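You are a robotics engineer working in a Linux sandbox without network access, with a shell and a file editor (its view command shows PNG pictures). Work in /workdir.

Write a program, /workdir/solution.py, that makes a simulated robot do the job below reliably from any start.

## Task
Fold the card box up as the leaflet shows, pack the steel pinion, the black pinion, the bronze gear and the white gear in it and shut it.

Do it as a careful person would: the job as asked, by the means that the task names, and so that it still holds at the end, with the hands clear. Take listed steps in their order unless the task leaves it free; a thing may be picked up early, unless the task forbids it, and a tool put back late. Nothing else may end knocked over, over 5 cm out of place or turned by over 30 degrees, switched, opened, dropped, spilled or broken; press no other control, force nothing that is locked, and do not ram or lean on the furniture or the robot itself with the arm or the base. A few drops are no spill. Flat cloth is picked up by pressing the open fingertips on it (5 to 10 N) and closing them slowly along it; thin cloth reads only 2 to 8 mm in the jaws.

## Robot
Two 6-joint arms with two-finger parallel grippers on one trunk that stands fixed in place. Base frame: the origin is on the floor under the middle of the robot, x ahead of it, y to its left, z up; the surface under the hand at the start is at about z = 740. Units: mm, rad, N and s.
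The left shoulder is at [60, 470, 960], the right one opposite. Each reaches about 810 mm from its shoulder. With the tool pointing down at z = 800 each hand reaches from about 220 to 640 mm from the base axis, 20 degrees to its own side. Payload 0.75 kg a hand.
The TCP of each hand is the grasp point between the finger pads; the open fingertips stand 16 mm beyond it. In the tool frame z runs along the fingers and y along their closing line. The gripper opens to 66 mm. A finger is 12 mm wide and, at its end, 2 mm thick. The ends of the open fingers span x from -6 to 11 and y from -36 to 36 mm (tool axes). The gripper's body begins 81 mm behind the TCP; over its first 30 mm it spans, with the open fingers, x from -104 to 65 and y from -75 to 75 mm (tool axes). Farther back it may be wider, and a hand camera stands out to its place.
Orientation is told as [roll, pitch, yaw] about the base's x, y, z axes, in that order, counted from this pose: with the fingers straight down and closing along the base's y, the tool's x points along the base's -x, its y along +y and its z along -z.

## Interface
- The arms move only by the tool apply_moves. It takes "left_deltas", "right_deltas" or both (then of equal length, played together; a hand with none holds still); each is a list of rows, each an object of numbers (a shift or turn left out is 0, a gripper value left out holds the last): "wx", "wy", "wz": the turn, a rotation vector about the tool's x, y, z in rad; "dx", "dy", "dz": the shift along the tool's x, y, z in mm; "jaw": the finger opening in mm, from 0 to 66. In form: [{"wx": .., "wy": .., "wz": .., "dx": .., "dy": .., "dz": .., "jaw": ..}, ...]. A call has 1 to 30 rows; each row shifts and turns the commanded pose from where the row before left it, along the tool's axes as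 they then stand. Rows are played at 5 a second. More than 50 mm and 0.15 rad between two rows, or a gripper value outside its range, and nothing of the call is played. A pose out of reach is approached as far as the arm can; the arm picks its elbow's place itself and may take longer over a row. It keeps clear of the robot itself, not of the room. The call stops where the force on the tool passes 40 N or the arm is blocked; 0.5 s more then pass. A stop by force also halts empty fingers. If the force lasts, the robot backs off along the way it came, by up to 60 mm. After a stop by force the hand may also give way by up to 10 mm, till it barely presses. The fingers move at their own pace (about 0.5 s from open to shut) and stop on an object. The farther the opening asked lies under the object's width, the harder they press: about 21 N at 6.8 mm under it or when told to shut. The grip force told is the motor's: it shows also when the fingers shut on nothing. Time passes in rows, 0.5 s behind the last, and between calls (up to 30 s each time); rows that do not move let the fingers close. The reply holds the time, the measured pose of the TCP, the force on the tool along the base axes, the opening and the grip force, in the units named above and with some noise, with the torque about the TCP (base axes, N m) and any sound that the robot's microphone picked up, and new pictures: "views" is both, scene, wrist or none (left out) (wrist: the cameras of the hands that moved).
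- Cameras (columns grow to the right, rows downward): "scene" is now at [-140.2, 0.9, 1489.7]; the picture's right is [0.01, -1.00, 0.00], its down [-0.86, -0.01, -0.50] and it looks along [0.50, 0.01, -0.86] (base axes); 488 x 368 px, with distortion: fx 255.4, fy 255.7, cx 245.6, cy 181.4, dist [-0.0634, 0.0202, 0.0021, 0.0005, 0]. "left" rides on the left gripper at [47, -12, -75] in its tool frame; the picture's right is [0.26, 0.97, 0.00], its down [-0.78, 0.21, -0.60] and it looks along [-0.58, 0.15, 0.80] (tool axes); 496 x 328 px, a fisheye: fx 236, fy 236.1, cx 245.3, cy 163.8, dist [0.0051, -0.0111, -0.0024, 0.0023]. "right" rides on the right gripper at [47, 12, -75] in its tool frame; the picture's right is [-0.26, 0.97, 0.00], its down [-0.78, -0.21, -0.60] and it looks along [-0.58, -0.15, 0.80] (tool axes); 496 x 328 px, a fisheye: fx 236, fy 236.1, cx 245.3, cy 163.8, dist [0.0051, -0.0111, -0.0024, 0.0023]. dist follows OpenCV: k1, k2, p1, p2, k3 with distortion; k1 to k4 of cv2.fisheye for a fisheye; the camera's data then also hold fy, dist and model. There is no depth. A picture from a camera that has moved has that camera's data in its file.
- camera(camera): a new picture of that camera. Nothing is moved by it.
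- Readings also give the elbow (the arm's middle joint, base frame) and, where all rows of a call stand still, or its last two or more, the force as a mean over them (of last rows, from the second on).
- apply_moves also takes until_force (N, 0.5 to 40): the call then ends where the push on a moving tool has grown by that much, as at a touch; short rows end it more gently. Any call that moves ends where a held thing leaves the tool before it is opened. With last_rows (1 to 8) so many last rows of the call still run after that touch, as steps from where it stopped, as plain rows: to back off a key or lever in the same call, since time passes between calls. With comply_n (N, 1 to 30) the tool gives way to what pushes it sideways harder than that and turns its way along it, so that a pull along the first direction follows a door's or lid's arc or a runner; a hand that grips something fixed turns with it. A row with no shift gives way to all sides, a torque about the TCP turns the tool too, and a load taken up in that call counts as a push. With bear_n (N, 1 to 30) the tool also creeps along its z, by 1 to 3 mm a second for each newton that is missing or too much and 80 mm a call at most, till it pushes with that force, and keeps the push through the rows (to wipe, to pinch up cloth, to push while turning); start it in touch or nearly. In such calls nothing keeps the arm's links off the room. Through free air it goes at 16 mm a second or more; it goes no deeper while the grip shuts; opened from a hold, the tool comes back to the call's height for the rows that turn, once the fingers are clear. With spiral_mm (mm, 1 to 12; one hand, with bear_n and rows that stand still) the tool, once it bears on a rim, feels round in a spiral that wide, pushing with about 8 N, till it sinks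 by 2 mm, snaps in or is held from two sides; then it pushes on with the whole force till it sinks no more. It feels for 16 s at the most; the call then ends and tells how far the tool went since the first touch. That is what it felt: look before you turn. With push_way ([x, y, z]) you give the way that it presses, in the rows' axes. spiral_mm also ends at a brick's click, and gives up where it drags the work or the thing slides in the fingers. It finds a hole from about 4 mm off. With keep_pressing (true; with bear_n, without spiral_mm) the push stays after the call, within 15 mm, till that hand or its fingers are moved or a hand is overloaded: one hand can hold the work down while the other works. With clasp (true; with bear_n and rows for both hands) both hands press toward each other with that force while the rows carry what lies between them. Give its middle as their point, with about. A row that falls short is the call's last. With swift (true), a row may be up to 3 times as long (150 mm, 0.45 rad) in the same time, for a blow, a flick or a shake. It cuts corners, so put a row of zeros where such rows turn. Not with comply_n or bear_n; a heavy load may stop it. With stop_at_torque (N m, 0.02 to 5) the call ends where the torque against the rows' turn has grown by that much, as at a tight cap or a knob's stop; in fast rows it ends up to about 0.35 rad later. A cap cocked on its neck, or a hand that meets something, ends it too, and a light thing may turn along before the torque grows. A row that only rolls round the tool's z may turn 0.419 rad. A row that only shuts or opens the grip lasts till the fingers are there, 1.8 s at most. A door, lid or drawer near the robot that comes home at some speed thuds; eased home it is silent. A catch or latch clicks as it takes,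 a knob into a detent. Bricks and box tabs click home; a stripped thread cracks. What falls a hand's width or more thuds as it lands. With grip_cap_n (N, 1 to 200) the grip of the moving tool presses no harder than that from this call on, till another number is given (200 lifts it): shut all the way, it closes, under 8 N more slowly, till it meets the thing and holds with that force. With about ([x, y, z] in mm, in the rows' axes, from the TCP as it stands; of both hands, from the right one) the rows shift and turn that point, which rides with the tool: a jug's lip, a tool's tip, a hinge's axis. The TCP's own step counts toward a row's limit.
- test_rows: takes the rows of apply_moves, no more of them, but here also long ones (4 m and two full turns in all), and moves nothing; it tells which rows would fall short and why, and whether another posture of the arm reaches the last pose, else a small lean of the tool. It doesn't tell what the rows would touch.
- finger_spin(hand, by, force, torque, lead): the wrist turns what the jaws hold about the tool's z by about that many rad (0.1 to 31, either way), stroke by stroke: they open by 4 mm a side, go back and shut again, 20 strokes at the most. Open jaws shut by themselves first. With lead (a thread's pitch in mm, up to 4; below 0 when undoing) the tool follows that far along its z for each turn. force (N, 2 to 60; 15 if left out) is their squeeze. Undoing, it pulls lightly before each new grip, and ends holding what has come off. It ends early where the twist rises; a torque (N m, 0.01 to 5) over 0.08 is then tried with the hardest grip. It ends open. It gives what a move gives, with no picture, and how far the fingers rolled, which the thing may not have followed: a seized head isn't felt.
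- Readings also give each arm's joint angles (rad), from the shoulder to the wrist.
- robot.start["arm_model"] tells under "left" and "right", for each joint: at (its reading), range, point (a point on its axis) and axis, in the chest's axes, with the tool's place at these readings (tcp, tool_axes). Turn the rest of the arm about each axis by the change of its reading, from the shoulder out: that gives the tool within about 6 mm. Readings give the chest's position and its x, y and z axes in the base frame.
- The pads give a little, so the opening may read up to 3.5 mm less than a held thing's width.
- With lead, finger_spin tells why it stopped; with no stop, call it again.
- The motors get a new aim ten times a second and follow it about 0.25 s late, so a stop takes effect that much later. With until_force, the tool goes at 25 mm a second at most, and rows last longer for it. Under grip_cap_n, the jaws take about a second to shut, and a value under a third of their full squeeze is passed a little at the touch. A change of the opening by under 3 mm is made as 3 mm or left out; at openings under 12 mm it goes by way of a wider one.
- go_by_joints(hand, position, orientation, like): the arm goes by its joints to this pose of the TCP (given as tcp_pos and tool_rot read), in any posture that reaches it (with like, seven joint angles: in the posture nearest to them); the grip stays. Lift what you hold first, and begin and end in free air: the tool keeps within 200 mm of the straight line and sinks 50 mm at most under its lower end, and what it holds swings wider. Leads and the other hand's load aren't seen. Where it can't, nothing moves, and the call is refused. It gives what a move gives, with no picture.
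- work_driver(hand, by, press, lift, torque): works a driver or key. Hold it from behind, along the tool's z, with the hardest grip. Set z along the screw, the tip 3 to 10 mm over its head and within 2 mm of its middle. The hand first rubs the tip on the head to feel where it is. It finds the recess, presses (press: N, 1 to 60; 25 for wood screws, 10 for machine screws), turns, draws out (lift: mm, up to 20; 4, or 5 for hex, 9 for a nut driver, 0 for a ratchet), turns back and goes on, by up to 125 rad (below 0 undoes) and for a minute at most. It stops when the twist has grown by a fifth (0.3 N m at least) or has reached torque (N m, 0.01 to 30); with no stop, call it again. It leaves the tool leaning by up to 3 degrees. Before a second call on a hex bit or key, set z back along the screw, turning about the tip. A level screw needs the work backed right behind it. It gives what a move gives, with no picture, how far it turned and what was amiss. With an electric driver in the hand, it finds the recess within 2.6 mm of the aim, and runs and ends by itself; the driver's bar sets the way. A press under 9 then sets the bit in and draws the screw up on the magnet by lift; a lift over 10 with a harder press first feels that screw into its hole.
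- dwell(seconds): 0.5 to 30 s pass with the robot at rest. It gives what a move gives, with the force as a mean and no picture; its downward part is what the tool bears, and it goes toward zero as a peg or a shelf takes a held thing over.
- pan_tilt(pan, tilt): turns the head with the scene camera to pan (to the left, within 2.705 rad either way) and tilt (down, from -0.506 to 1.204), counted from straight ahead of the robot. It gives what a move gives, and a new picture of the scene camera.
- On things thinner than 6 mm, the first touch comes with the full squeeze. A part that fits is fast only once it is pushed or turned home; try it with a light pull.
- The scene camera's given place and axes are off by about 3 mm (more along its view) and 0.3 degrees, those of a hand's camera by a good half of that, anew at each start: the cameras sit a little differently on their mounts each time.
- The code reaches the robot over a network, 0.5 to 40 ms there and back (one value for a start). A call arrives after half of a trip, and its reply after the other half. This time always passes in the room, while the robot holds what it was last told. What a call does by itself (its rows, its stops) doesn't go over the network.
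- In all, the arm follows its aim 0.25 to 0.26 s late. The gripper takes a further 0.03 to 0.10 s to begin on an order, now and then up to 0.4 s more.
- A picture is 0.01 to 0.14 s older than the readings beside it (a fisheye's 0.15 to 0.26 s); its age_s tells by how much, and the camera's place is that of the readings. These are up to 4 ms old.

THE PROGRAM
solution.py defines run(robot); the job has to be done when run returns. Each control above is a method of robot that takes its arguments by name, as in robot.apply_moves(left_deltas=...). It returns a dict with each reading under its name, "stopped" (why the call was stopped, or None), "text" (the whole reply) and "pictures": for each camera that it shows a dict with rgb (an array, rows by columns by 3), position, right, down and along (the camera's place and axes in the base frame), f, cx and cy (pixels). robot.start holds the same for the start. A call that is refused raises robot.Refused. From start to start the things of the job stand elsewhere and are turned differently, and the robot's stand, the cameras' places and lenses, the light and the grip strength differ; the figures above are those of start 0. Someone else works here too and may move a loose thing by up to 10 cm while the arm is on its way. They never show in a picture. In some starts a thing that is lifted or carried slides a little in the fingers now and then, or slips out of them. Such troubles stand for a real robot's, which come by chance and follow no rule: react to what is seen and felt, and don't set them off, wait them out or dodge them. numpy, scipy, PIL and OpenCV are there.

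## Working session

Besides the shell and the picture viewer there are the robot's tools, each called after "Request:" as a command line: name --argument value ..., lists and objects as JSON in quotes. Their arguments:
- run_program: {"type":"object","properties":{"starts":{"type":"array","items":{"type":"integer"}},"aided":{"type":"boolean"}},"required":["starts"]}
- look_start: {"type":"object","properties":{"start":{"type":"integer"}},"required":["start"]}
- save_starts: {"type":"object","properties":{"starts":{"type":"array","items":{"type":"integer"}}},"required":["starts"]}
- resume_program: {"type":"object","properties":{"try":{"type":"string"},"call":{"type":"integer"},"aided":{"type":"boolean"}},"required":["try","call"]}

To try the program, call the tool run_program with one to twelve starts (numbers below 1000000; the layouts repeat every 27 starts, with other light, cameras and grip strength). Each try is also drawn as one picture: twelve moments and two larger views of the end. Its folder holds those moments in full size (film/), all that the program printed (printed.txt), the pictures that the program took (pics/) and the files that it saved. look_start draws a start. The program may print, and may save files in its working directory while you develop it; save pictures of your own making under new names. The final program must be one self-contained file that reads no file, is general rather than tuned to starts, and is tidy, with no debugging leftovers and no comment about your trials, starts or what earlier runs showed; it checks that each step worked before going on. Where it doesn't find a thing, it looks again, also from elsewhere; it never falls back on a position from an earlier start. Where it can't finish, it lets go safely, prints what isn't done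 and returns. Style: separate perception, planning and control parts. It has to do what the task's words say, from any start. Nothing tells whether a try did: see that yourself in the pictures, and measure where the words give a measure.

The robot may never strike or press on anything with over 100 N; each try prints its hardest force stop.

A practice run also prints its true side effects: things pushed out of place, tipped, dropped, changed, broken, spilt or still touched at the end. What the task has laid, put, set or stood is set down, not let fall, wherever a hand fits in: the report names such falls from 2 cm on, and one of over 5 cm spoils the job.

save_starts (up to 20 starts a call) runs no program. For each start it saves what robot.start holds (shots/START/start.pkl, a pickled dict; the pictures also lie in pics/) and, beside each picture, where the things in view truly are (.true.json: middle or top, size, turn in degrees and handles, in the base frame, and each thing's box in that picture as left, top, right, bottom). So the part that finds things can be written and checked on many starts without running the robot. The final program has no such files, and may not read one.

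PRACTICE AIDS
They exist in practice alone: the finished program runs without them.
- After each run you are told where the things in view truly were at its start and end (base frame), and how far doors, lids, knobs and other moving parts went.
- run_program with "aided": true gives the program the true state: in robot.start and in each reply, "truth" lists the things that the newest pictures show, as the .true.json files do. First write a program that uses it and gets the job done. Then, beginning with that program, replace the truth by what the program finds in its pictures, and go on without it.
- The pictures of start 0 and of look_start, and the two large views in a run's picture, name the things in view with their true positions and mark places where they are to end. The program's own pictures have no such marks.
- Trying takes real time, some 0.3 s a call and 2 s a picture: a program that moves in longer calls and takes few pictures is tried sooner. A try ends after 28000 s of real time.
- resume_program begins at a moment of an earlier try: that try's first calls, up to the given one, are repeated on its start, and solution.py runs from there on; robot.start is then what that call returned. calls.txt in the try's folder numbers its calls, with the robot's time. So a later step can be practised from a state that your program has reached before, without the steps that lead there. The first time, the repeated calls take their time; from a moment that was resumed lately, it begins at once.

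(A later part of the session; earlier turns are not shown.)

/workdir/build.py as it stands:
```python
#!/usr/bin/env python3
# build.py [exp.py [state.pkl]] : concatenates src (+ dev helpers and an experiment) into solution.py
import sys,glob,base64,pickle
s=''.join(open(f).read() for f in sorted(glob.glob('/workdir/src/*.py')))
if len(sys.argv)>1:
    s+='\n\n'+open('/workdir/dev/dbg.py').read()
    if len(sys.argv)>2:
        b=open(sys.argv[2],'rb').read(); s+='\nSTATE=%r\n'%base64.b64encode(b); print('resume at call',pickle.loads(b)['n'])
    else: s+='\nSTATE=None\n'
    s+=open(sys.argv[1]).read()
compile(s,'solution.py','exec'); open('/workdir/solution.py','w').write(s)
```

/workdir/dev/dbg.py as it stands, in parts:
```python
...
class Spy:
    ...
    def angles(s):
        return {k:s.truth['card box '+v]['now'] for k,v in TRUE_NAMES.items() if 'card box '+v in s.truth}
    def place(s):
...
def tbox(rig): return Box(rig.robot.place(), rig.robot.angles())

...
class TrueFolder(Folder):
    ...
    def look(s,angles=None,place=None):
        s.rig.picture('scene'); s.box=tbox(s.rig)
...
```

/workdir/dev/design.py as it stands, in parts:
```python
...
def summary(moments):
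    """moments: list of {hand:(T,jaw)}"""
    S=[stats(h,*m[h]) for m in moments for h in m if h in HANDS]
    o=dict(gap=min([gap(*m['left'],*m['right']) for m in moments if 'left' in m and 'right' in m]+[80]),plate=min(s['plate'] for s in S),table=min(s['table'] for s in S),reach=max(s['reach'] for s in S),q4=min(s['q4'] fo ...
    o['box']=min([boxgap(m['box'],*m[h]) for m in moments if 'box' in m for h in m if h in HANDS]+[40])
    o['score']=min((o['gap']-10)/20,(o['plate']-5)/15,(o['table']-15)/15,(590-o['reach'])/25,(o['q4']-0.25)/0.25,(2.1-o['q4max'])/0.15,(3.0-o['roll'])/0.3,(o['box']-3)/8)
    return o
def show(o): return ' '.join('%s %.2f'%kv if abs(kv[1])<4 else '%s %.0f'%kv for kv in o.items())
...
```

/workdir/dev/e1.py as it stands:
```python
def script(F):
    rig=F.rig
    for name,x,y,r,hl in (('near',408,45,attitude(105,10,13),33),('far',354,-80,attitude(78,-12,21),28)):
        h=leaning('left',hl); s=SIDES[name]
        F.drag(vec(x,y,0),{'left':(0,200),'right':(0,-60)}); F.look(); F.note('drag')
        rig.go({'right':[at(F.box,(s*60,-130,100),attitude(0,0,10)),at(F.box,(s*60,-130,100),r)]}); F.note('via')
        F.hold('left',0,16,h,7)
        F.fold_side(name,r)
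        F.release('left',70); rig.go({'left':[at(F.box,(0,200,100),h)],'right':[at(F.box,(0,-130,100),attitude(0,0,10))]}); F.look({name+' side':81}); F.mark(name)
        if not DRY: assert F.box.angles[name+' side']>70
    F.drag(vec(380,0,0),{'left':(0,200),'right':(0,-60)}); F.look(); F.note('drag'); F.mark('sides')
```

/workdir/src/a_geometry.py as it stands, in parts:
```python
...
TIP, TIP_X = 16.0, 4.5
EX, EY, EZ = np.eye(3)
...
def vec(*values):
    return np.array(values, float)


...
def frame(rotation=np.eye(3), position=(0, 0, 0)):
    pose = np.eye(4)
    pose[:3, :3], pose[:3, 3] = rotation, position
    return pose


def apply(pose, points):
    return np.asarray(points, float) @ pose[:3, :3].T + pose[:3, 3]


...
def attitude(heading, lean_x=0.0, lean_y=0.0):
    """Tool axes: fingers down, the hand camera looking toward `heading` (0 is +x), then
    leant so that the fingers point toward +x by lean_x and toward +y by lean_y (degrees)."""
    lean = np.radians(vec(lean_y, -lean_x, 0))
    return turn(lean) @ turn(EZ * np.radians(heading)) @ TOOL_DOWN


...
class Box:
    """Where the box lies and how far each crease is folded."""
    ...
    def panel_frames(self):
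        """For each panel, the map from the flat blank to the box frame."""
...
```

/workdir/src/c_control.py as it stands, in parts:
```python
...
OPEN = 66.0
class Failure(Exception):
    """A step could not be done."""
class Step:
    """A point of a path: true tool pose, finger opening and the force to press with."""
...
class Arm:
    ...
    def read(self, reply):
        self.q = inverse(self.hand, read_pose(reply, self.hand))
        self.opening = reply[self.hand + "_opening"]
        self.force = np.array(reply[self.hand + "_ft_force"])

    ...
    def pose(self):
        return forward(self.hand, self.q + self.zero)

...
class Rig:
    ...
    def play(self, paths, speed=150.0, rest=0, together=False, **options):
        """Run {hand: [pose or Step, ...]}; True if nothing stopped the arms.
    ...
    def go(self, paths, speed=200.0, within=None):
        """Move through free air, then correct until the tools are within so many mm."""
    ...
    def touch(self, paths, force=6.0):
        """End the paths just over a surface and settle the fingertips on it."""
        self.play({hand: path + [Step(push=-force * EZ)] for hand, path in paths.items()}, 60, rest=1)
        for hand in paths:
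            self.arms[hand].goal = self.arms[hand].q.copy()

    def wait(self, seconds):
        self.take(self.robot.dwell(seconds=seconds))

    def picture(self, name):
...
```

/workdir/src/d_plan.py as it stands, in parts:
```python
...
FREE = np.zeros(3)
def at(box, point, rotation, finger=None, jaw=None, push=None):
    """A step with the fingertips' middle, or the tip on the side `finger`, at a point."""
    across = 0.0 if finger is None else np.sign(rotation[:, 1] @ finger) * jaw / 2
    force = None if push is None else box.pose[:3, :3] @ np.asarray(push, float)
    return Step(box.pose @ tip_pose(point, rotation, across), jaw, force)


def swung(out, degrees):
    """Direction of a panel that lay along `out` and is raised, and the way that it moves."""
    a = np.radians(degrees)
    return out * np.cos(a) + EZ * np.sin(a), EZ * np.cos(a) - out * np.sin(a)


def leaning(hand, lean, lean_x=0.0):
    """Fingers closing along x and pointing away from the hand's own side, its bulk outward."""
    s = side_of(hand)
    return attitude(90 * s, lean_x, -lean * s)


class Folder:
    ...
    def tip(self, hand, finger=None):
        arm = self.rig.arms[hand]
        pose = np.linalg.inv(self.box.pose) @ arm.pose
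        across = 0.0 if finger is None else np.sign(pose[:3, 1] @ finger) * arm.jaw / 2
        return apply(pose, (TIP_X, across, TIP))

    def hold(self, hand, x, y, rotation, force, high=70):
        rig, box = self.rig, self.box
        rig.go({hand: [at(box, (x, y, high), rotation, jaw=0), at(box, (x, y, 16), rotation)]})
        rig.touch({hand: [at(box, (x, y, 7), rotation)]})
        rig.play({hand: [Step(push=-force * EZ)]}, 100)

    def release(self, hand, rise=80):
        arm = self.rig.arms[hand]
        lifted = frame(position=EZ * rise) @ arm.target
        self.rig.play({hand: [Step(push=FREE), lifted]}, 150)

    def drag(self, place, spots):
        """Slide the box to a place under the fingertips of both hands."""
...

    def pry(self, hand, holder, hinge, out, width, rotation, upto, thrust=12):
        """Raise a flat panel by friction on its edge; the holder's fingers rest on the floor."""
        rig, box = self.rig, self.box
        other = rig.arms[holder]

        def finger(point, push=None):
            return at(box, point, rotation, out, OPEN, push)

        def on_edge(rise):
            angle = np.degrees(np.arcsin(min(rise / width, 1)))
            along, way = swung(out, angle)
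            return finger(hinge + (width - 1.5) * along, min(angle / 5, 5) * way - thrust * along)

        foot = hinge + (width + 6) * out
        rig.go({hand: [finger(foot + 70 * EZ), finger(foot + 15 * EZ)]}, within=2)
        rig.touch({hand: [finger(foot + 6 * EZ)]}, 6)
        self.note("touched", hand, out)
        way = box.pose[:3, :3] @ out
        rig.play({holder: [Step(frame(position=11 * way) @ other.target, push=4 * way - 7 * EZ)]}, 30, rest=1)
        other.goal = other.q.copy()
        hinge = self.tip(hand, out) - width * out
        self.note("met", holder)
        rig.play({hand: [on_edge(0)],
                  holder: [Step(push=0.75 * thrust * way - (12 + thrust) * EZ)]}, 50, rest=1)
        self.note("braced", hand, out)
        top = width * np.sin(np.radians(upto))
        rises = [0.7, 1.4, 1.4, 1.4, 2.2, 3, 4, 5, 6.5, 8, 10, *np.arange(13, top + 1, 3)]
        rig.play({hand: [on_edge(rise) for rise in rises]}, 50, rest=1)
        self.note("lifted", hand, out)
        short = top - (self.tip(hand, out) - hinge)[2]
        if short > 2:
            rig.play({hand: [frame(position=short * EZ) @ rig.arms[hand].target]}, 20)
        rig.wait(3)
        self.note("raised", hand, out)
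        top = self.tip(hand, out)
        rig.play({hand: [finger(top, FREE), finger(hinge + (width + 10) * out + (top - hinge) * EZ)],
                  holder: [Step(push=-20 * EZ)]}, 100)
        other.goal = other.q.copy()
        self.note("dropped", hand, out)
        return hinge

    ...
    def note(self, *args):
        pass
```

Request:
resume_program --try "019_start0" --call 7 --aided true

```text
start 0: the program ran to its end; ended at 41 s after 40 calls; force stops 0; side effects: sb box is still touched; sb box left side is still touched; picture: runs/027_start0/film.png
truly, at the start (base frame, mm): card box middle [381.0, 28.0, 741.0], turned 0.0 degrees; steel pinion middle [606.0, 103.0, 749.0], turned -39.0 degrees; card box inside top [381.0, 29.0, 743.0], turned 0.0 degrees; black pinion middle [591.0, 231.0, 749.0], turned 88.0 degrees; bronze gear middle [583.0, 299.0, 749.0], turned -73.0 degrees; white gear middle [583.0, -101.0, 749.0], turned 9.0 degrees; card box front wall middle [380.0, -81.0, 741.0], turned to -0.0 degrees (shut 90.0, open 0.0); card box wall top middle [380.0, -110.0, 741.0], turned to -0.0 degrees (shut 90.0, open 0.0); card box inner wall middle [380.0, -140.0, 741.0], turned to -0.0 degrees (shut 90.0, open 0.0); card box left front ear middle [272.0, -79.0, 741.0], turned to -0.0 degrees (shut 90.0, open 0.0); card box left side middle [273.0, 29.0, 741.0], turned to -0.0 degrees (shut 90.0, open 0.0); card box right front ear middle [488.0, -81.0, 741.0], turned to -0.0 degrees (shut 90.0, open 0.0); card box lid middle [383.0, 239.0, 741.0], turned to 0.0 degrees (shut 90.0, open 0.0); card box back wall middle [382.0, 136.0, 741.0], turned to -0.0 degrees (shut 90.0, open 0.0); card box right side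 middle [489.0, 27.0, 741.0], turned to -0.0 degrees (shut 90.0, open 0.0); card box left lid wing middle [285.0, 243.0, 741.0], turned to 0.0 degrees (shut 90.0, open 0.0)
truly, at the end (base frame, mm): card box middle [407.0, 44.0, 741.0], turned 1.0 degrees; steel pinion middle [606.0, 103.0, 749.0], turned -39.0 degrees; card box inside top [406.0, 46.0, 743.0], turned 1.0 degrees; white gear middle [583.0, -101.0, 749.0], turned 9.0 degrees; card box left side middle [299.0, 41.0, 746.0], turned to 8.9 degrees (shut 90.0, open 0.0); card box back wall middle [404.0, 152.0, 741.0], turned to 0.0 degrees (shut 90.0, open 0.0); card box left back ear middle [296.0, 149.0, 746.0], turned to 0.1 degrees (shut 90.0, open 0.0); card box left front ear middle [301.0, -66.0, 746.0], turned to 0.0 degrees (shut 90.0, open 0.0); card box right side middle [515.0, 47.0, 742.0], turned to 0.1 degrees (shut 90.0, open 0.0); card box front wall middle [409.0, -64.0, 742.0], turned to 0.3 degrees (shut 90.0, open 0.0); card box right back ear middle [512.0, 154.0, 742.0], turned to 0.1 degrees (shut 90.0, open 0.0); card box wall top middle [410.0, -94.0, 742.0], turned to -0.0 degrees (shut 90.0, open 0.0); card box lid middle [402.0, 255.0, 742.0], turned to -0.0 degrees (shut 90.0, open 0.0); card box right front ear middle [517.0, -61.0, 742.0], turned to 0.0 degrees (shut 90.0, open 0.0); card box inner wall middle [410.0, -124.0, 742.0], turned to -0.0 degrees (shut 90.0, open 0.0); card box left lid wing middle [304.0, 256.0, 742.0], turned to 0.2 degrees (shut 90.0, open 0.0)
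truly, parts that move: card box front wall turns from 90 (shut) to 0 (open) degrees: -0 at the start, -0 to 0.3 on the way, 0.3 at the end; card box wall top turns from 90 (shut) to 0 (open) degrees: -0 at the start, -0 to -0 on the way, -0 at the end; card box inner wall turns from 90 (shut) to 0 (open) degrees: -0 at the start, -0 to -0 on the way, -0 at the end; card box left front ear turns from 90 (shut) to 0 (open) degrees: -0 at the start, -0 to -0 on the way, 0 at the end; card box left side turns from 90 (shut) to 0 (open) degrees: -0 at the start, -0 to 8.9 on the way, 8.9 at the end; card box right front ear turns from 90 (shut) to 0 (open) degrees: -0 at the start, -0 to -0 on the way, 0 at the end; card box lid turns from 90 (shut) to 0 (open) degrees: 0 at the start, -0.1 to 0 on the way, -0 at the end; card box back wall turns from 90 (shut) to 0 (open) degrees: -0 at the start, -0 to 0.1 on the way, 0 at the end
20 touched [-141.1   -4.7    4.7] [ 1.2 13.5  6.1] F [ 1. -0.  8.] dq [  0.  11.  19.   1. -12. -10.] box 408.6 41.6 0.4 nS 0.1 True
== state touched at call 20
22 met [-141.1   -4.7    4.7] [-11.   15.2   6.5] F [-2. -2.  8.] dq [  0.  11.  19.   0. -12.  -9.] box 403.4 42.6 0.4 nS 0.2 True
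24 braced [-138.3   -3.8    4.4] [-15.3  16.5   5.6] F [-19. -16.   5.] dq [-37.   5.  -6. -18. -16. -18.] box 405.4 44.0 0.5 nS 0.3 True
26 rise 0.7 [-138.2   -3.7    4.6] [-15.5  16.6   5.6] F [-13.  -5.  -1.] dq [-35. -15.  -4. -25. -14. -16.] box 405.4 44.0 0.5 nS 0.4 True
28 rise 1.4 [-138.1   -3.8    4.8] [-15.6  16.5   5.6] F [-11.  -2.  -6.] dq [-35. -25.  -4. -24. -10. -15.] box 405.6 44.0 0.5 nS 0.5 True
30 rise 2.2 [-138.    -3.8    5.2] [-15.7  16.6   5.6] F [-9.  3. -5.] dq [-34. -32.  -3. -26. -10. -17.] box 405.8 44.0 0.7 nS 0.9 True
32 rise 3.0 [-137.9   -3.8    5.4] [-15.8  16.6   5.6] F [-9.  3. -8.] dq [-34. -36.  -3. -25.  -8. -20.] box 405.8 44.0 0.7 nS 1.1 True
34 rise 4.0 [-137.8   -4.1    6. ] [-16.1  16.6   5.7] F [-9.  3. -9.] dq [-35. -39.  -2. -23.  -9. -21.] box 405.8 44.0 0.7 nS 1.8 True
36 rise 5.0 [-137.6   -4.2    6.5] [-16.3  16.6   5.7] F [-7.  5. -9.] dq [-35. -41.  -3. -23.  -8. -21.] box 405.8 44.0 0.7 nS 2.3 True
38 rise 6.5 [-137.5   -4.3    7.5] [-16.4  16.6   5.7] F [-9.  2. -8.] dq [-35. -43.  -2. -23.  -9. -23.] box 405.8 44.0 0.7 nS 3.6 True
40 rise 8.0 [-137.3   -4.4    9. ] [-16.5  16.6   5.7] F [-8.  2. -8.] dq [-35. -42.  -3. -22.  -9. -24.] box 405.8 44.0 0.7 nS 5.3 True
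42 rise 10.0 [-137.1   -5.1   10.3] [-16.6  16.5   5.7] F [-10.   1.  -8.] dq [-36. -42.  -5. -20.  -8. -26.] box 406.4 44.0 1.2 nS 6.2 True
44 rise 13.0 [-136.5   -5.7   12.4] [-16.7  16.5   5.5] F [-11.   0.  -8.] dq [-37. -44.  -4. -20. -11. -26.] box 406.6 44.0 1.2 nS 8.8 True
#47 end  box(407,44,741|1.2 t0) nS=9
== state end at call 47
```

```bash
cd /workdir && ls runs/027_start0/pics | head -40; cat tools_up.py; cat mont.py
```

```text
010_scene.json
010_scene.png
016_scene.json
016_scene.png
026_right.json
026_right.png
028_right.json
028_right.png
030_right.json
030_right.png
033_right.json
033_right.png
035_right.json
035_right.png
037_right.json
037_right.png
039_right.json
039_right.png
041_right.json
041_right.png
043_right.json
043_right.png
045_right.json
045_right.png
048_right.json
048_right.png
050_right.json
050_right.png
052_right.json
052_right.png
053_scene.json
053_scene.png
054_left.json
054_left.png
055_right.json
055_right.png
import sys, cv2
# usage: up.py in out scale [x0 y0 x1 y1]
im=cv2.imread(sys.argv[1]); s=float(sys.argv[3])
if len(sys.argv)>4:
    x0,y0,x1,y1=map(int,sys.argv[4:8]); im=im[y0:y1,x0:x1]
cv2.imwrite(sys.argv[2],cv2.resize(im,None,fx=s,fy=s,interpolation=cv2.INTER_CUBIC))
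import sys, cv2, numpy as np, os
# usage: mont.py out cols scale rot180(0/1) files...
out=sys.argv[1]; cols=int(sys.argv[2]); s=float(sys.argv[3]); rot=int(sys.argv[4])
ims=[]
for f in sys.argv[5:]:
    im=cv2.imread(f)
    if rot and ('left' in os.path.basename(f) or 'right' in os.path.basename(f)): im=im[::-1,::-1]
    im=cv2.resize(im,None,fx=s,fy=s,interpolation=cv2.INTER_CUBIC if s>1 else cv2.INTER_AREA)
    cv2.putText(im,os.path.basename(f)[:-4],(3,14),0,0.5,(0,255,255),1)
    ims.append(im)
H=max(i.shape[0] for i in ims); W=max(i.shape[1] for i in ims)
ims=[cv2.copyMakeBorder(i,0,H-i.shape[0],0,W-i.shape[1],0) for i in ims]
while len(ims)%cols: ims.append(ims[0]*0)
cv2.imwrite(out,np.vstack([np.hstack(ims[r*cols:r*cols+cols]) for r in range(len(ims)//cols)]))
```

```bash
cd /workdir && python3 - <<'EOF'
import cv2,numpy as np
P='runs/027_start0/pics/'
ims=[cv2.imread(P+n+'_right.png') for n in ('026','028','030','052')]
full=cv2.resize(ims[2],None,fx=1.2,fy=1.2)
cv2.imwrite('tmp/a.png',np.hstack([cv2.resize(ims[2],None,fx=1.5,fy=1.5,interpolation=cv2.INTER_CUBIC),cv2.resize(ims[3],None,fx=1.5,fy=1.5,interpolation=cv2.INTER_CUBIC)]))
EOF
```

```text
(no output)
```

View /workdir/tmp/a.png

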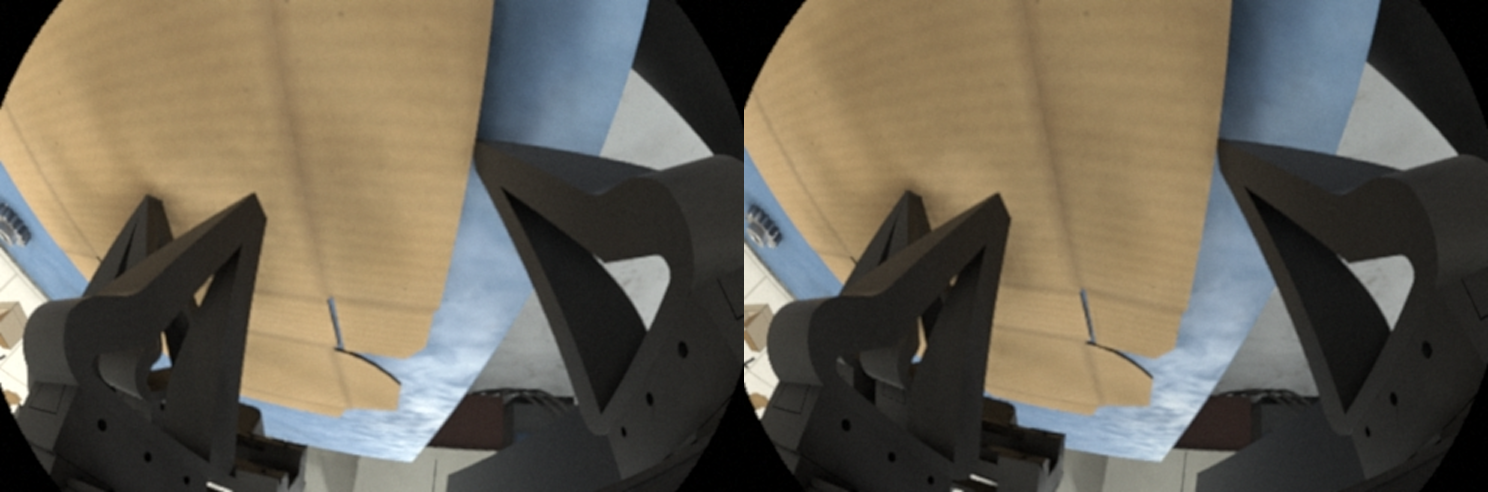

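```bash
cd /workdir && cat > dev/e2.py <<'EOF'
def trial(F,s,r,thrust,down,mode):
    rig=F.rig; h=leaning('left',33)
    F.look(); p=F.box.place
    if abs(p[0]-408)>7 or abs(p[1]-45)>15 or abs(p[2])>0.03:
        rig.go({'left':[at(F.box,(0,200,100),h)],'right':[at(F.box,(0,-130,100),attitude(0,0,10))]})
        F.drag(vec(408,45,0),{'left':(0,200),'right':(0,-60)}); F.look()
        rig.go({'right':[at(F.box,(s*60,-130,100),attitude(0,0,10)),at(F.box,(s*60,-130,100),r)]})
    F.hold('left',0,16,h,7)
    box=F.box; hand,holder='right','left'; out=s*EX; hinge=81.5*out-8*EY; width=53.5; other=rig.arms[holder]; A=rig.arms[hand]
    def finger(point,push=None): return at(box,point,r,out,OPEN,push)
    def on_edge(rise,d=0):
        angle = np.degrees(np.arcsin(min(rise / width, 1))); along, way = swung(out, angle)
        return finger(hinge + (width - 1.5) * along, min(angle / 5, 5) * way - thrust * along-d*EZ)
    foot = hinge + (width + 6) * out
    rig.go({hand: [finger(foot + 50 * EZ), finger(foot + 15 * EZ)]}, within=2)
    rig.touch({hand: [finger(foot + 6 * EZ)]}, down); t0=F.tip(hand,out)
    way = box.pose[:3, :3] @ out
    rig.play({holder: [Step(frame(position=11 * way) @ other.target, push=4 * way - 7 * EZ)]}, 30, rest=1)
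    other.goal = other.q.copy(); hinge = F.tip(hand, out) - width * out; t1=F.tip(hand,out)
    rig.play({hand: [on_edge(0,down if 'd' in mode else 0)], holder: [Step(push=0.75 * thrust * way - (12 + thrust) * EZ)]}, 50, rest=1); t2=F.tip(hand,out)
    if 's' in mode:
        for rise in [0.7,1.4,2.2,3]: rig.play({hand:[on_edge(rise)]},50)
        rig.play({hand:[on_edge(x) for x in (4,5,6.5,8,10,13,16)]},50,rest=1)
    else: rig.play({hand:[on_edge(x) for x in (0.7,1.4,1.4,1.4,2.2,3,4,5,6.5,8,10,13,16)]},50,rest=1)
    t3=F.tip(hand,out); rig.picture('right')
    print('%s N%d D%d z %.1f %.1f %.1f dx %.1f %.1f'%(mode,thrust,down,t0[2],t1[2],t2[2],t2[0]-t1[0],t3[0]-t1[0]),'rise %.1f'%(t3[2]-t2[2]),'nS %.0f'%rig.robot.truth['card box left side']['now'])
    rig.play({hand:[finger(t3,FREE),finger(t3+EZ*3),finger(hinge+64*out+20*EZ),finger(hinge+64*out+50*EZ)],holder:[Step(push=FREE)]},100)
    F.release('left',70)
def script(F):
    for rep in range(4):
        for thrust,down,mode in ((12,6,'c'),(12,6,'s'),(12,12,'cd'),(12,12,'sd'),(7,10,'c')):
            trial(F,-1,attitude(105,10,13),thrust,down,mode)
EOF
./build.py dev/e2.py runs/019_start0/state_placed.pkl
```

```text
resume at call 7
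```

Request:
resume_program --try "019_start0" --call 7 --aided true

```text
start 0: the program ran to its end; ended at 707 s after 462 calls; force stops 0; side effects: none; picture: runs/028_start0/film.png
truly, at the start (base frame, mm): card box middle [381.0, 28.0, 741.0], turned 0.0 degrees; steel pinion middle [606.0, 103.0, 749.0], turned -39.0 degrees; card box inside top [381.0, 29.0, 743.0], turned 0.0 degrees; black pinion middle [591.0, 231.0, 749.0], turned 88.0 degrees; bronze gear middle [583.0, 299.0, 749.0], turned -73.0 degrees; white gear middle [583.0, -101.0, 749.0], turned 9.0 degrees; card box front wall middle [380.0, -81.0, 741.0], turned to -0.0 degrees (shut 90.0, open 0.0); card box wall top middle [380.0, -110.0, 741.0], turned to -0.0 degrees (shut 90.0, open 0.0); card box inner wall middle [380.0, -140.0, 741.0], turned to -0.0 degrees (shut 90.0, open 0.0); card box left front ear middle [272.0, -79.0, 741.0], turned to -0.0 degrees (shut 90.0, open 0.0); card box left side middle [273.0, 29.0, 741.0], turned to -0.0 degrees (shut 90.0, open 0.0); card box right front ear middle [488.0, -81.0, 741.0], turned to -0.0 degrees (shut 90.0, open 0.0); card box lid middle [383.0, 239.0, 741.0], turned to 0.0 degrees (shut 90.0, open 0.0); card box back wall middle [382.0, 136.0, 741.0], turned to -0.0 degrees (shut 90.0, open 0.0); card box right side middle [489.0, 27.0, 741.0], turned to -0.0 degrees (shut 90.0, open 0.0); card box left lid wing middle [285.0, 243.0, 741.0], turned to 0.0 degrees (shut 90.0, open 0.0)
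truly, at the end (base frame, mm): card box middle [407.0, 51.0, 741.0], turned 3.0 degrees; steel pinion middle [606.0, 103.0, 749.0], turned -39.0 degrees; card box inside top [407.0, 52.0, 743.0], turned 3.0 degrees; black pinion middle [591.0, 231.0, 749.0], turned 88.0 degrees; bronze gear middle [583.0, 299.0, 749.0], turned -73.0 degrees; white gear middle [583.0, -101.0, 749.0], turned 9.0 degrees; card box left side middle [299.0, 44.0, 742.0], turned to 0.5 degrees (shut 90.0, open 0.0); card box back wall middle [401.0, 159.0, 742.0], turned to 0.0 degrees (shut 90.0, open 0.0); card box left front ear middle [305.0, -63.0, 742.0], turned to 0.0 degrees (shut 90.0, open 0.0); card box left back ear middle [293.0, 152.0, 742.0], turned to 0.2 degrees (shut 90.0, open 0.0); card box right side middle [515.0, 57.0, 742.0], turned to 0.2 degrees (shut 90.0, open 0.0); card box front wall middle [413.0, -58.0, 742.0], turned to -0.0 degrees (shut 90.0, open 0.0); card box right back ear middle [509.0, 164.0, 742.0], turned to 0.2 degrees (shut 90.0, open 0.0); card box wall top middle [415.0, -87.0, 742.0], turned to 0.0 degrees (shut 90.0, open 0.0); card box lid middle [395.0, 261.0, 742.0], turned to -0.0 degrees (shut 90.0, open 0.0); card box right front ear middle [521.0, -51.0, 742.0], turned to 0.2 degrees (shut 90.0, open 0.0)
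truly, parts that move: card box front wall turns from 90 (shut) to 0 (open) degrees: -0 at the start, -0 to 0.3 on the way, -0 at the end; card box wall top turns from 90 (shut) to 0 (open) degrees: -0 at the start, -0 to -0 on the way, 0 at the end; card box inner wall turns from 90 (shut) to 0 (open) degrees: -0 at the start, -0 to -0 on the way, -0 at the end; card box left front ear turns from 90 (shut) to 0 (open) degrees: -0 at the start, -0 to -0 on the way, 0 at the end; card box left side turns from 90 (shut) to 0 (open) degrees: -0 at the start, -0.2 to 13.6 on the way, 0.5 at the end; card box right front ear turns from 90 (shut) to 0 (open) degrees: -0 at the start, -0 to 0.2 on the way, 0.2 at the end; card box lid turns from 90 (shut) to 0 (open) degrees: 0 at the start, -0.1 to 0 on the way, -0 at the end; card box back wall turns from 90 (shut) to 0 (open) degrees: -0 at the start, -0 to 0.1 on the way, 0 at the end
c N12 D6 z 4.5 4.5 4.5 dx 4.2 7.9 rise 9.9 nS 10
s N12 D6 z 4.5 4.5 4.6 dx 2.1 4.9 rise 9.6 nS 11
cd N12 D12 z 4.1 4.1 4.4 dx 0.8 7.3 rise 7.2 nS 9
sd N12 D12 z 4.4 4.4 4.4 dx 0.9 4.4 rise 10.6 nS 12
c N7 D10 z 4.5 4.6 4.5 dx 1.3 3.1 rise 11.0 nS 12
c N12 D6 z 4.4 4.4 4.6 dx 1.4 6.3 rise 9.6 nS 11
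s N12 D6 z 4.4 4.5 5.0 dx 2.9 4.5 rise 10.4 nS 12
cd N12 D12 z 4.4 4.4 4.5 dx 0.8 5.7 rise 9.0 nS 10
sd N12 D12 z 4.2 4.2 4.3 dx 0.8 4.7 rise 9.8 nS 10
c N7 D10 z 4.3 4.3 4.5 dx 0.5 2.7 rise 7.4 nS 8
c N12 D6 z 4.3 4.3 4.6 dx 0.6 6.5 rise 7.1 nS 9
s N12 D6 z 4.4 4.4 5.0 dx 7.5 10.7 rise 11.0 nS 14
cd N12 D12 z 4.0 4.1 4.5 dx 1.1 8.0 rise 7.2 nS 8
sd N12 D12 z 4.5 4.5 4.3 dx 0.5 4.8 rise 6.4 nS 7
c N7 D10 z 4.5 4.5 4.7 dx 0.6 4.3 rise 10.3 nS 12
c N12 D6 z 4.3 4.2 4.7 dx 3.9 8.5 rise 7.1 nS 9
s N12 D6 z 4.3 4.3 4.6 dx 3.3 7.2 rise 7.5 nS 10
cd N12 D12 z 4.2 4.2 4.3 dx 0.9 7.1 rise 6.5 nS 7
sd N12 D12 z 4.3 4.4 4.2 dx 0.8 6.4 rise 8.0 nS 10
c N7 D10 z 4.4 4.4 4.5 dx 0.6 4.3 rise 8.9 nS 10
#469 end  box(407,51,741|3.3 t0) 
== state end at call 469
```

```bash
cd /workdir
python3 - <<'EOF'
s=open('/workdir/src/d_plan.py').read()
s=s.replace("rotation, upto, thrust=12):","rotation, upto):")
s=s.replace('''        def on_edge(rise):
            angle = np.degrees(np.arcsin(min(rise / width, 1)))
            along, way = swung(out, angle)
            return finger(hinge + (width - 1.5) * along, min(angle / 5, 5) * way - thrust * along)
''','''        def on_edge(rise):
            angle = np.degrees(np.arcsin(min(rise / width, 1)))
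            along, way = swung(out, angle)
            lift, thrust = np.interp(angle, (0, 0.5, 25), (-10, 0, 5)), np.interp(angle, (5, 25), (8, 12))
            return finger(hinge + (width - 1.5) * along, lift * way - thrust * along)
''')
s=s.replace("rig.touch({hand: [finger(foot + 6 * EZ)]}, 6)","rig.touch({hand: [finger(foot + 6 * EZ)]}, 10)")
s=s.replace("Step(push=0.75 * thrust * way - (12 + thrust) * EZ)","Step(push=6 * way - 25 * EZ)")
open('/workdir/src/d_plan.py','w').write(s)
EOF
./build.py dev/e1.py runs/019_start0/state_placed.pkl
cat > tmp/d2.py <<'EOF'
exec(open('/workdir/dev/design.py').read())
def ear(b,s,e,r,a,gap=9,high=34):
    out=s*EX; up,inw=swung(out,81); hinge=81.5*out+78.2*e*EY+1.5*EZ; a=np.radians(a)
    along=e*EY*np.cos(a)+inw*np.sin(a); way=inw*np.cos(a)-e*EY*np.sin(a)
    return at(b,hinge+high*up+36*along-gap*way,r,jaw=0).pose
for s in (-1,1):
  for e in (-1,1):
    W,H=('right','left') if e<0 else ('left','right')
    for wh in (0,90,-90):
        def f(wx,wy,hl):
            b=Box((380,0,0),{'near side':81,'far side':81}); r=attitude(wh,wx,wy); Hh=(at(b,(0,-55*e,5),attitude(-90*e,0,hl*e)).pose,0)
            return [{H:Hh,W:(ear(b,s,e,r,a),0)} for a in (-15,60,100,148)]
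        for p in ((0,-10*e,15),(10*s,-10*e,15)): print(s,e,wh,p,show(summary(f(*p))))
EOF
python3 tmp/d2.py
```

```text
resume at call 7
-1 -1 0 (0, 10, 15) gap 33 plate 53 table 44 reach 478 q4 0.62 q4max 0.79 roll 2.22 box 40 score 1.15
-1 -1 0 (-10, 10, 15) gap 29 plate 68 table 44 reach 486 q4 0.71 q4max 0.97 roll 2.22 box 40 score 0.93
-1 -1 90 (0, 10, 15) gap 28 plate 34 table 44 reach 478 q4 0.62 q4max 0.80 roll 2.22 box 40 score 0.90
-1 -1 90 (-10, 10, 15) gap 26 plate 51 table 44 reach 487 q4 0.71 q4max 0.98 roll 2.22 box 40 score 0.79
-1 -1 -90 (0, 10, 15) gap 44 plate 34 table 44 reach 478 q4 0.60 q4max 0.78 roll 2.44 box 40 score 1.40
-1 -1 -90 (-10, 10, 15) gap 39 plate 51 table 44 reach 480 q4 0.71 q4max 0.96 roll 2.30 box 40 score 1.43
-1 1 0 (0, -10, 15) gap 29 plate 53 table 44 reach 478 q4 0.62 q4max 0.79 roll 2.22 box 40 score 0.95
-1 1 0 (-10, -10, 15) gap 24 plate 68 table 44 reach 486 q4 0.71 q4max 0.97 roll 2.22 box 40 score 0.68
-1 1 90 (0, -10, 15) gap 43 plate 34 table 44 reach 478 q4 0.60 q4max 0.78 roll 2.44 box 40 score 1.40
-1 1 90 (-10, -10, 15) gap 38 plate 51 table 44 reach 480 q4 0.71 q4max 0.96 roll 2.30 box 40 score 1.42
-1 1 -90 (0, -10, 15) gap 28 plate 34 table 44 reach 478 q4 0.62 q4max 0.80 roll 2.22 box 40 score 0.91
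-1 1 -90 (-10, -10, 15) gap 26 plate 51 table 44 reach 487 q4 0.71 q4max 0.98 roll 2.22 box 40 score 0.79
1 -1 0 (0, 10, 15) gap 39 plate 139 table 44 reach 542 q4 0.71 q4max 1.04 roll 2.22 box 40 score 1.43
1 -1 0 (10, 10, 15) gap 31 plate 139 table 44 reach 516 q4 0.71 q4max 0.82 roll 2.22 box 40 score 1.05
1 -1 90 (0, 10, 15) gap 28 plate 139 table 44 reach 542 q4 0.71 q4max 1.04 roll 2.22 box 40 score 0.90
1 -1 90 (10, 10, 15) gap 26 plate 139 table 44 reach 516 q4 0.71 q4max 0.82 roll 2.22 box 40 score 0.79
1 -1 -90 (0, 10, 15) gap 44 plate 139 table 44 reach 536 q4 0.71 q4max 1.02 roll 2.28 box 40 score 1.70
1 -1 -90 (10, 10, 15) gap 39 plate 139 table 44 reach 510 q4 0.70 q4max 0.80 roll 2.41 box 40 score 1.43
1 1 0 (0, -10, 15) gap 39 plate 139 table 44 reach 542 q4 0.71 q4max 1.04 roll 2.22 box 40 score 1.44
1 1 0 (10, -10, 15) gap 27 plate 139 table 44 reach 516 q4 0.71 q4max 0.82 roll 2.22 box 40 score 0.86
1 1 90 (0, -10, 15) gap 43 plate 139 table 44 reach 536 q4 0.71 q4max 1.02 roll 2.28 box 40 score 1.63
1 1 90 (10, -10, 15) gap 38 plate 139 table 44 reach 510 q4 0.70 q4max 0.80 roll 2.41 box 40 score 1.42
1 1 -90 (0, -10, 15) gap 28 plate 139 table 44 reach 542 q4 0.71 q4max 1.04 roll 2.22 box 40 score 0.91
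1 1 -90 (10, -10, 15) gap 26 plate 139 table 44 reach 516 q4 0.71 q4max 0.82 roll 2.22 box 40 score 0.79
```

Request:
resume_program --try "019_start0" --call 7 --aided true

```text
start 0: the program crashed; ended at 65 s after 29 calls; force stops 0; side effects: none; picture: runs/029_start0/film.png
truly, at the start (base frame, mm): card box middle [381.0, 28.0, 741.0], turned 0.0 degrees; steel pinion middle [606.0, 103.0, 749.0], turned -39.0 degrees; card box inside top [381.0, 29.0, 743.0], turned 0.0 degrees; black pinion middle [591.0, 231.0, 749.0], turned 88.0 degrees; bronze gear middle [583.0, 299.0, 749.0], turned -73.0 degrees; white gear middle [583.0, -101.0, 749.0], turned 9.0 degrees; card box front wall middle [380.0, -81.0, 741.0], turned to -0.0 degrees (shut 90.0, open 0.0); card box wall top middle [380.0, -110.0, 741.0], turned to -0.0 degrees (shut 90.0, open 0.0); card box inner wall middle [380.0, -140.0, 741.0], turned to -0.0 degrees (shut 90.0, open 0.0); card box left front ear middle [272.0, -79.0, 741.0], turned to -0.0 degrees (shut 90.0, open 0.0); card box left side middle [273.0, 29.0, 741.0], turned to -0.0 degrees (shut 90.0, open 0.0); card box right front ear middle [488.0, -81.0, 741.0], turned to -0.0 degrees (shut 90.0, open 0.0); card box lid middle [383.0, 239.0, 741.0], turned to 0.0 degrees (shut 90.0, open 0.0); card box back wall middle [382.0, 136.0, 741.0], turned to -0.0 degrees (shut 90.0, open 0.0); card box right side middle [489.0, 27.0, 741.0], turned to -0.0 degrees (shut 90.0, open 0.0); card box left lid wing middle [285.0, 243.0, 741.0], turned to 0.0 degrees (shut 90.0, open 0.0)
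truly, at the end (base frame, mm): card box middle [404.0, 45.0, 741.0], turned 2.0 degrees; steel pinion middle [606.0, 103.0, 749.0], turned -39.0 degrees; card box inside top [404.0, 46.0, 743.0], turned 2.0 degrees; black pinion middle [591.0, 231.0, 749.0], turned 88.0 degrees; bronze gear middle [583.0, 299.0, 749.0], turned -73.0 degrees; white gear middle [583.0, -101.0, 749.0], turned 9.0 degrees; card box lid middle [397.0, 256.0, 742.0], turned to -0.0 degrees (shut 90.0, open 0.0); card box wall top middle [409.0, -94.0, 742.0], turned to 0.0 degrees (shut 90.0, open 0.0); card box front wall middle [408.0, -64.0, 742.0], turned to 0.2 degrees (shut 90.0, open 0.0); card box inner wall middle [410.0, -123.0, 742.0], turned to 0.0 degrees (shut 90.0, open 0.0); card box right lid wing middle [494.0, 262.0, 742.0], turned to 0.1 degrees (shut 90.0, open 0.0); card box back wall middle [400.0, 153.0, 742.0], turned to 0.0 degrees (shut 90.0, open 0.0); card box lid flap middle [393.0, 354.0, 742.0], turned to 0.1 degrees (shut 90.0, open 0.0); card box left lid wing middle [299.0, 256.0, 742.0], turned to 0.1 degrees (shut 90.0, open 0.0); card box right front ear middle [516.0, -59.0, 742.0], turned to 0.2 degrees (shut 90.0, open 0.0); card box left front ear middle [300.0, -67.0, 742.0], turned to 0.0 degrees (shut 90.0, open 0.0)
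truly, parts that move: card box front wall turns from 90 (shut) to 0 (open) degrees: -0 at the start, -0 to 0.2 on the way, 0.2 at the end; card box wall top turns from 90 (shut) to 0 (open) degrees: -0 at the start, -0 to -0 on the way, 0 at the end; card box inner wall turns from 90 (shut) to 0 (open) degrees: -0 at the start, -0 to -0 on the way, 0 at the end; card box left front ear turns from 90 (shut) to 0 (open) degrees: -0 at the start, -0 to -0 on the way, 0 at the end; card box left side turns from 90 (shut) to 0 (open) degrees: -0 at the start, -0 to 0.3 on the way, 0.1 at the end; card box right front ear turns from 90 (shut) to 0 (open) degrees: -0 at the start, -0 to 0.3 on the way, 0.2 at the end; card box lid turns from 90 (shut) to 0 (open) degrees: 0 at the start, -0.1 to 0 on the way, -0 at the end; card box back wall turns from 90 (shut) to 0 (open) degrees: -0 at the start, -0 to 0.1 on the way, 0 at the end
#12 drag  box(407,43,742|0.4 t0) 
#13 via  box(407,43,742|0.4 t0) 
#21 touched R[-140  -10    5] e[0 0 0] F[ 2  4 12] j65 box(408,41,741|0.4 t0) 
#22 met L[-11  15   6] e[0 0 0] F[11 -5 -2] j0 box(404,42,741|0.4 t0) 
#23 braced R[-140   -9    4] e[-1 -0 -0] F[-13  -8  11] j66 box(403,42,741|0.4 t0) 
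#24 lifted R[-99 -18  41] e[ 22 -10  -2] F[-2 -2 -6] j66 box(406,44,741|2.1 t0) 
#26 raised R[-99 -18  44] e[ 22 -10  -3] F[ 2  4 -5] j66 box(405,44,741|2.1 t0) 
#27 dropped R[-150  -11   42] e[ 0 -1 -2] F[ 7 14 -5] j66 box(405,44,741|2.1 t0) 
#28 swept R[-49 -50  28] e[ 7 -5 -5] F[ -7 -12   4] j26 box(405,44,741|2.1 t0) 
#29 held R[-48 -49  28] e[ 8 -4 -4] F[-5 -6  4] j26 box(405,44,741|2.1 t0) 
#30 left R[-108  -43   88] e[-1  2 -1] F[-1 -1 -7] j50 box(405,44,741|2.1 t0) 
== state near at call 33
#36 end  box(404,45,741|2.1 t0) 
== state end at call 36
Traceback (most recent call last):
  File "solution.py", line 686, in run
    try: script(F)
         ~~~~~~^^^
  File "solution.py", line 701, in script
    if not DRY: assert F.box.angles[name+' side']>70
                       ^^^^^^^^^^^^^^^^^^^^^^^^^^^^^
AssertionError
```

```bash
cd /workdir && python3 - <<'EOF'
s=open('/workdir/src/d_plan.py').read()
i=s.index('        def on_edge(rise):'); j=s.index('        foot = hinge')
s=s[:i]+'''        def on_edge(rise, lag=0.0):
            angle = np.degrees(np.arcsin(min(rise / width, 1)))
            along, way = swung(out, angle)
            lift, thrust = np.interp(angle, (0, 0.5, 25), (-10, 0, 5)), np.interp(angle, (3, 18), (9, 18))
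            return finger(hinge + (width - 1.5) * along + lag * EZ, lift * way - thrust * along)

'''+s[j:]
i=s.index('        top = width * np.sin'); j=s.index('        rig.wait(3)')
s=s[:i]+'''        top, lag = width * np.sin(np.radians(upto)), 0.0
        rises = [0.7, 1.4, 1.4, 2.2, 3, 4, 5, 6.5, 8, 10, 12]
        for stage in range(6):
            rig.play({hand: [on_edge(rise, lag) for rise in rises],
                      holder: [Step(push=10 * way - 28 * EZ)]}, 50, rest=1)
            self.note("lifted", hand, out)
            reach = self.tip(hand, out) - hinge
            rise, lag = reach[2], min(lag + rises[-1] - reach[2], 12)
            give = np.sqrt(max(width ** 2 - rise ** 2, 0)) - reach @ out
            if give > 14:
                raise Failure("the finger slipped off the edge")
            hinge = hinge - give * out
            if rise > top - 3:
                break
            rises = np.linspace(rise, min(rise + 12, top), 6)[1:]
'''+s[j:]
open('/workdir/src/d_plan.py','w').write(s)
EOF
./build.py dev/e1.py runs/019_start0/state_placed.pkl
```

```text
resume at call 7
```

Request:
resume_program --try "019_start0" --call 7 --aided true

```text
start 0: the program crashed; ended at 41 s after 21 calls; force stops 0; side effects: sb box is still touched; picture: runs/030_start0/film.png
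truly, at the start (base frame, mm): card box middle [381.0, 28.0, 741.0], turned 0.0 degrees; steel pinion middle [606.0, 103.0, 749.0], turned -39.0 degrees; card box inside top [381.0, 29.0, 743.0], turned 0.0 degrees; black pinion middle [591.0, 231.0, 749.0], turned 88.0 degrees; bronze gear middle [583.0, 299.0, 749.0], turned -73.0 degrees; white gear middle [583.0, -101.0, 749.0], turned 9.0 degrees; card box front wall middle [380.0, -81.0, 741.0], turned to -0.0 degrees (shut 90.0, open 0.0); card box wall top middle [380.0, -110.0, 741.0], turned to -0.0 degrees (shut 90.0, open 0.0); card box inner wall middle [380.0, -140.0, 741.0], turned to -0.0 degrees (shut 90.0, open 0.0); card box left front ear middle [272.0, -79.0, 741.0], turned to -0.0 degrees (shut 90.0, open 0.0); card box left side middle [273.0, 29.0, 741.0], turned to -0.0 degrees (shut 90.0, open 0.0); card box right front ear middle [488.0, -81.0, 741.0], turned to -0.0 degrees (shut 90.0, open 0.0); card box lid middle [383.0, 239.0, 741.0], turned to 0.0 degrees (shut 90.0, open 0.0); card box back wall middle [382.0, 136.0, 741.0], turned to -0.0 degrees (shut 90.0, open 0.0); card box right side middle [489.0, 27.0, 741.0], turned to -0.0 degrees (shut 90.0, open 0.0); card box left lid wing middle [285.0, 243.0, 741.0], turned to 0.0 degrees (shut 90.0, open 0.0)
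truly, at the end (base frame, mm): card box middle [411.0, 45.0, 741.0], turned 4.0 degrees; steel pinion middle [606.0, 103.0, 749.0], turned -39.0 degrees; card box inside top [411.0, 47.0, 743.0], turned 4.0 degrees; bronze gear middle [583.0, 299.0, 749.0], turned -73.0 degrees; white gear middle [583.0, -101.0, 749.0], turned 9.0 degrees; card box left side middle [303.0, 38.0, 741.0], turned to 0.0 degrees (shut 90.0, open 0.0); card box back wall middle [404.0, 153.0, 742.0], turned to 0.1 degrees (shut 90.0, open 0.0); card box left front ear middle [310.0, -69.0, 742.0], turned to 0.1 degrees (shut 90.0, open 0.0); card box left back ear middle [296.0, 145.0, 741.0], turned to 0.0 degrees (shut 90.0, open 0.0); card box front wall middle [418.0, -63.0, 742.0], turned to 0.3 degrees (shut 90.0, open 0.0); card box right side middle [519.0, 52.0, 742.0], turned to 0.2 degrees (shut 90.0, open 0.0); card box right back ear middle [511.0, 160.0, 742.0], turned to 0.0 degrees (shut 90.0, open 0.0); card box wall top middle [420.0, -93.0, 742.0], turned to 0.0 degrees (shut 90.0, open 0.0); card box inner wall middle [422.0, -122.0, 742.0], turned to -0.0 degrees (shut 90.0, open 0.0); card box lid middle [397.0, 256.0, 742.0], turned to -0.1 degrees (shut 90.0, open 0.0); card box right front ear middle [526.0, -55.0, 742.0], turned to 0.5 degrees (shut 90.0, open 0.0)
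truly, parts that move: card box front wall turns from 90 (shut) to 0 (open) degrees: -0 at the start, -0 to 0.3 on the way, 0.3 at the end; card box wall top turns from 90 (shut) to 0 (open) degrees: -0 at the start, -0 to -0 on the way, 0 at the end; card box inner wall turns from 90 (shut) to 0 (open) degrees: -0 at the start, -0 to -0 on the way, -0 at the end; card box left front ear turns from 90 (shut) to 0 (open) degrees: -0 at the start, -0 to 0.1 on the way, 0.1 at the end; card box left side turns from 90 (shut) to 0 (open) degrees: -0 at the start, -0 to 7.6 on the way, 0 at the end; card box right front ear turns from 90 (shut) to 0 (open) degrees: -0 at the start, -0 to 0.5 on the way, 0.5 at the end; card box lid turns from 90 (shut) to 0 (open) degrees: 0 at the start, -0.1 to 0 on the way, -0.1 at the end; card box back wall turns from 90 (shut) to 0 (open) degrees: -0 at the start, -0 to 0.1 on the way, 0.1 at the end
#12 drag  box(407,43,742|0.4 t0) 
#13 via  box(407,43,742|0.4 t0) 
#21 touched R[-142   -8    5] e[0 0 0] F[-4 -5 11] j66 box(408,41,741|0.4 t0) 
#22 met L[-11  15   6] e[0 0 0] F[10 -3 -0] j0 box(402,42,741|0.4 t0) 
#23 braced R[-141   -8    4] e[-0 -1 -0] F[-13  -8  10] j66 box(402,43,741|0.4 t0) 
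#24 lifted R[-137  -10   11] e[ 3 -3 -5] F[-15  -3  -8] j66 box(405,44,741|1.8 t0) nS=8
#25 lifted R[-98 -19  29] e[ 35 -13   2] F[-2 -1 -5] j66 box(411,45,741|3.9 t0) 
#28 end  box(411,45,741|3.9 t0) 
== state end at call 28
Traceback (most recent call last):
  File "solution.py", line 694, in run
    try: script(F)
         ~~~~~~^^^
  File "solution.py", line 707, in script
    F.fold_side(name,r)
    ~~~~~~~~~~~^^^^^^^^
  File "solution.py", line 556, in fold_side
    hinge = self.pry("right", "left", 81.5 * out - 8 * EY, out, 53.5, rotation, 48)
  File "solution.py", line 540, in pry
    raise Failure("the finger slipped off the edge")
<run_path>.Failure: the finger slipped off the edge
```

```bash
cd /workdir && cat > dev/e2.py <<'EOF'
def trial(F,s,r,thrust,X=408,Y=45):
    rig=F.rig; h=leaning('left',33)
    rig.go({'left':[at(F.box,(0,200,100),h)],'right':[at(F.box,(0,-130,100),attitude(0,0,10))]}); F.look()
    F.drag(vec(X,Y,0),{'left':(0,200),'right':(0,-60)}); F.look()
    rig.go({'right':[at(F.box,(s*60,-130,100),attitude(0,0,10)),at(F.box,(s*60,-130,100),r)]})
    F.hold('left',0,16,h,7)
    box=F.box; hand,holder='right','left'; out=s*EX; hinge=81.5*out-8*EY; width=53.5; other=rig.arms[holder]; A=rig.arms[hand]
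    def finger(point,push=None): return at(box,point,r,out,OPEN,push)
    def on_edge(rise,d=0):
        angle = np.degrees(np.arcsin(min(rise / width, 1))); along, way = swung(out, angle)
        return finger(hinge + (width - 1.5) * along, min(angle / 5, 5) * way - thrust * along-d*EZ)
    foot = hinge + (width + 6) * out
    rig.go({hand: [finger(foot + 50 * EZ), finger(foot + 15 * EZ)]}, within=2)
    rig.touch({hand: [finger(foot + 6 * EZ)]}, 10)
    way = box.pose[:3, :3] @ out
    rig.play({holder: [Step(frame(position=11 * way) @ other.target, push=4 * way - 7 * EZ)]}, 30, rest=1)
    other.goal = other.q.copy(); hinge = F.tip(hand, out) - width * out
    rig.play({hand: [on_edge(0,10)], holder: [Step(push=0.75 * thrust * way - (12 + thrust) * EZ)]}, 50, rest=1)
    rig.picture('right'); print('N',thrust); ref=None
    for rise in (0,2,5,9,13,16,19,22,25,28,31,34):
        if rise: rig.play({hand:[on_edge(rise)]},20)
        b=tbox(rig); name='near side' if s<0 else 'far side'; T=np.linalg.inv(b.pose@b.panel_frames()[name])@A.pose
        p=apply(T,(TIP_X,np.sign(T[:3,1]@out)*33,TIP))
        if ref is None: ref=p
        print('  r%d a%.1f'%(rise,b.angles[name]),p-ref,'F',A.force.round(),'hold',apply(np.linalg.inv(b.pose)@other.pose,(TIP_X,0,TIP)).round(),'yaw %.1f'%np.degrees(b.place[2]))
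        if abs(p[0]-ref[0])>8: break
    t3=F.tip(hand,out)
    rig.play({hand:[finger(t3,FREE),finger(t3+EZ*3),finger(hinge+64*out+30*EZ),finger(hinge+64*out+60*EZ)],holder:[Step(push=FREE)]},100)
    F.release('left',70)
def script(F):
    for thrust in (12,18): trial(F,-1,attitude(105,10,13),thrust)
EOF
./build.py dev/e2.py runs/019_start0/state_placed.pkl
```

```text
resume at call 7
```

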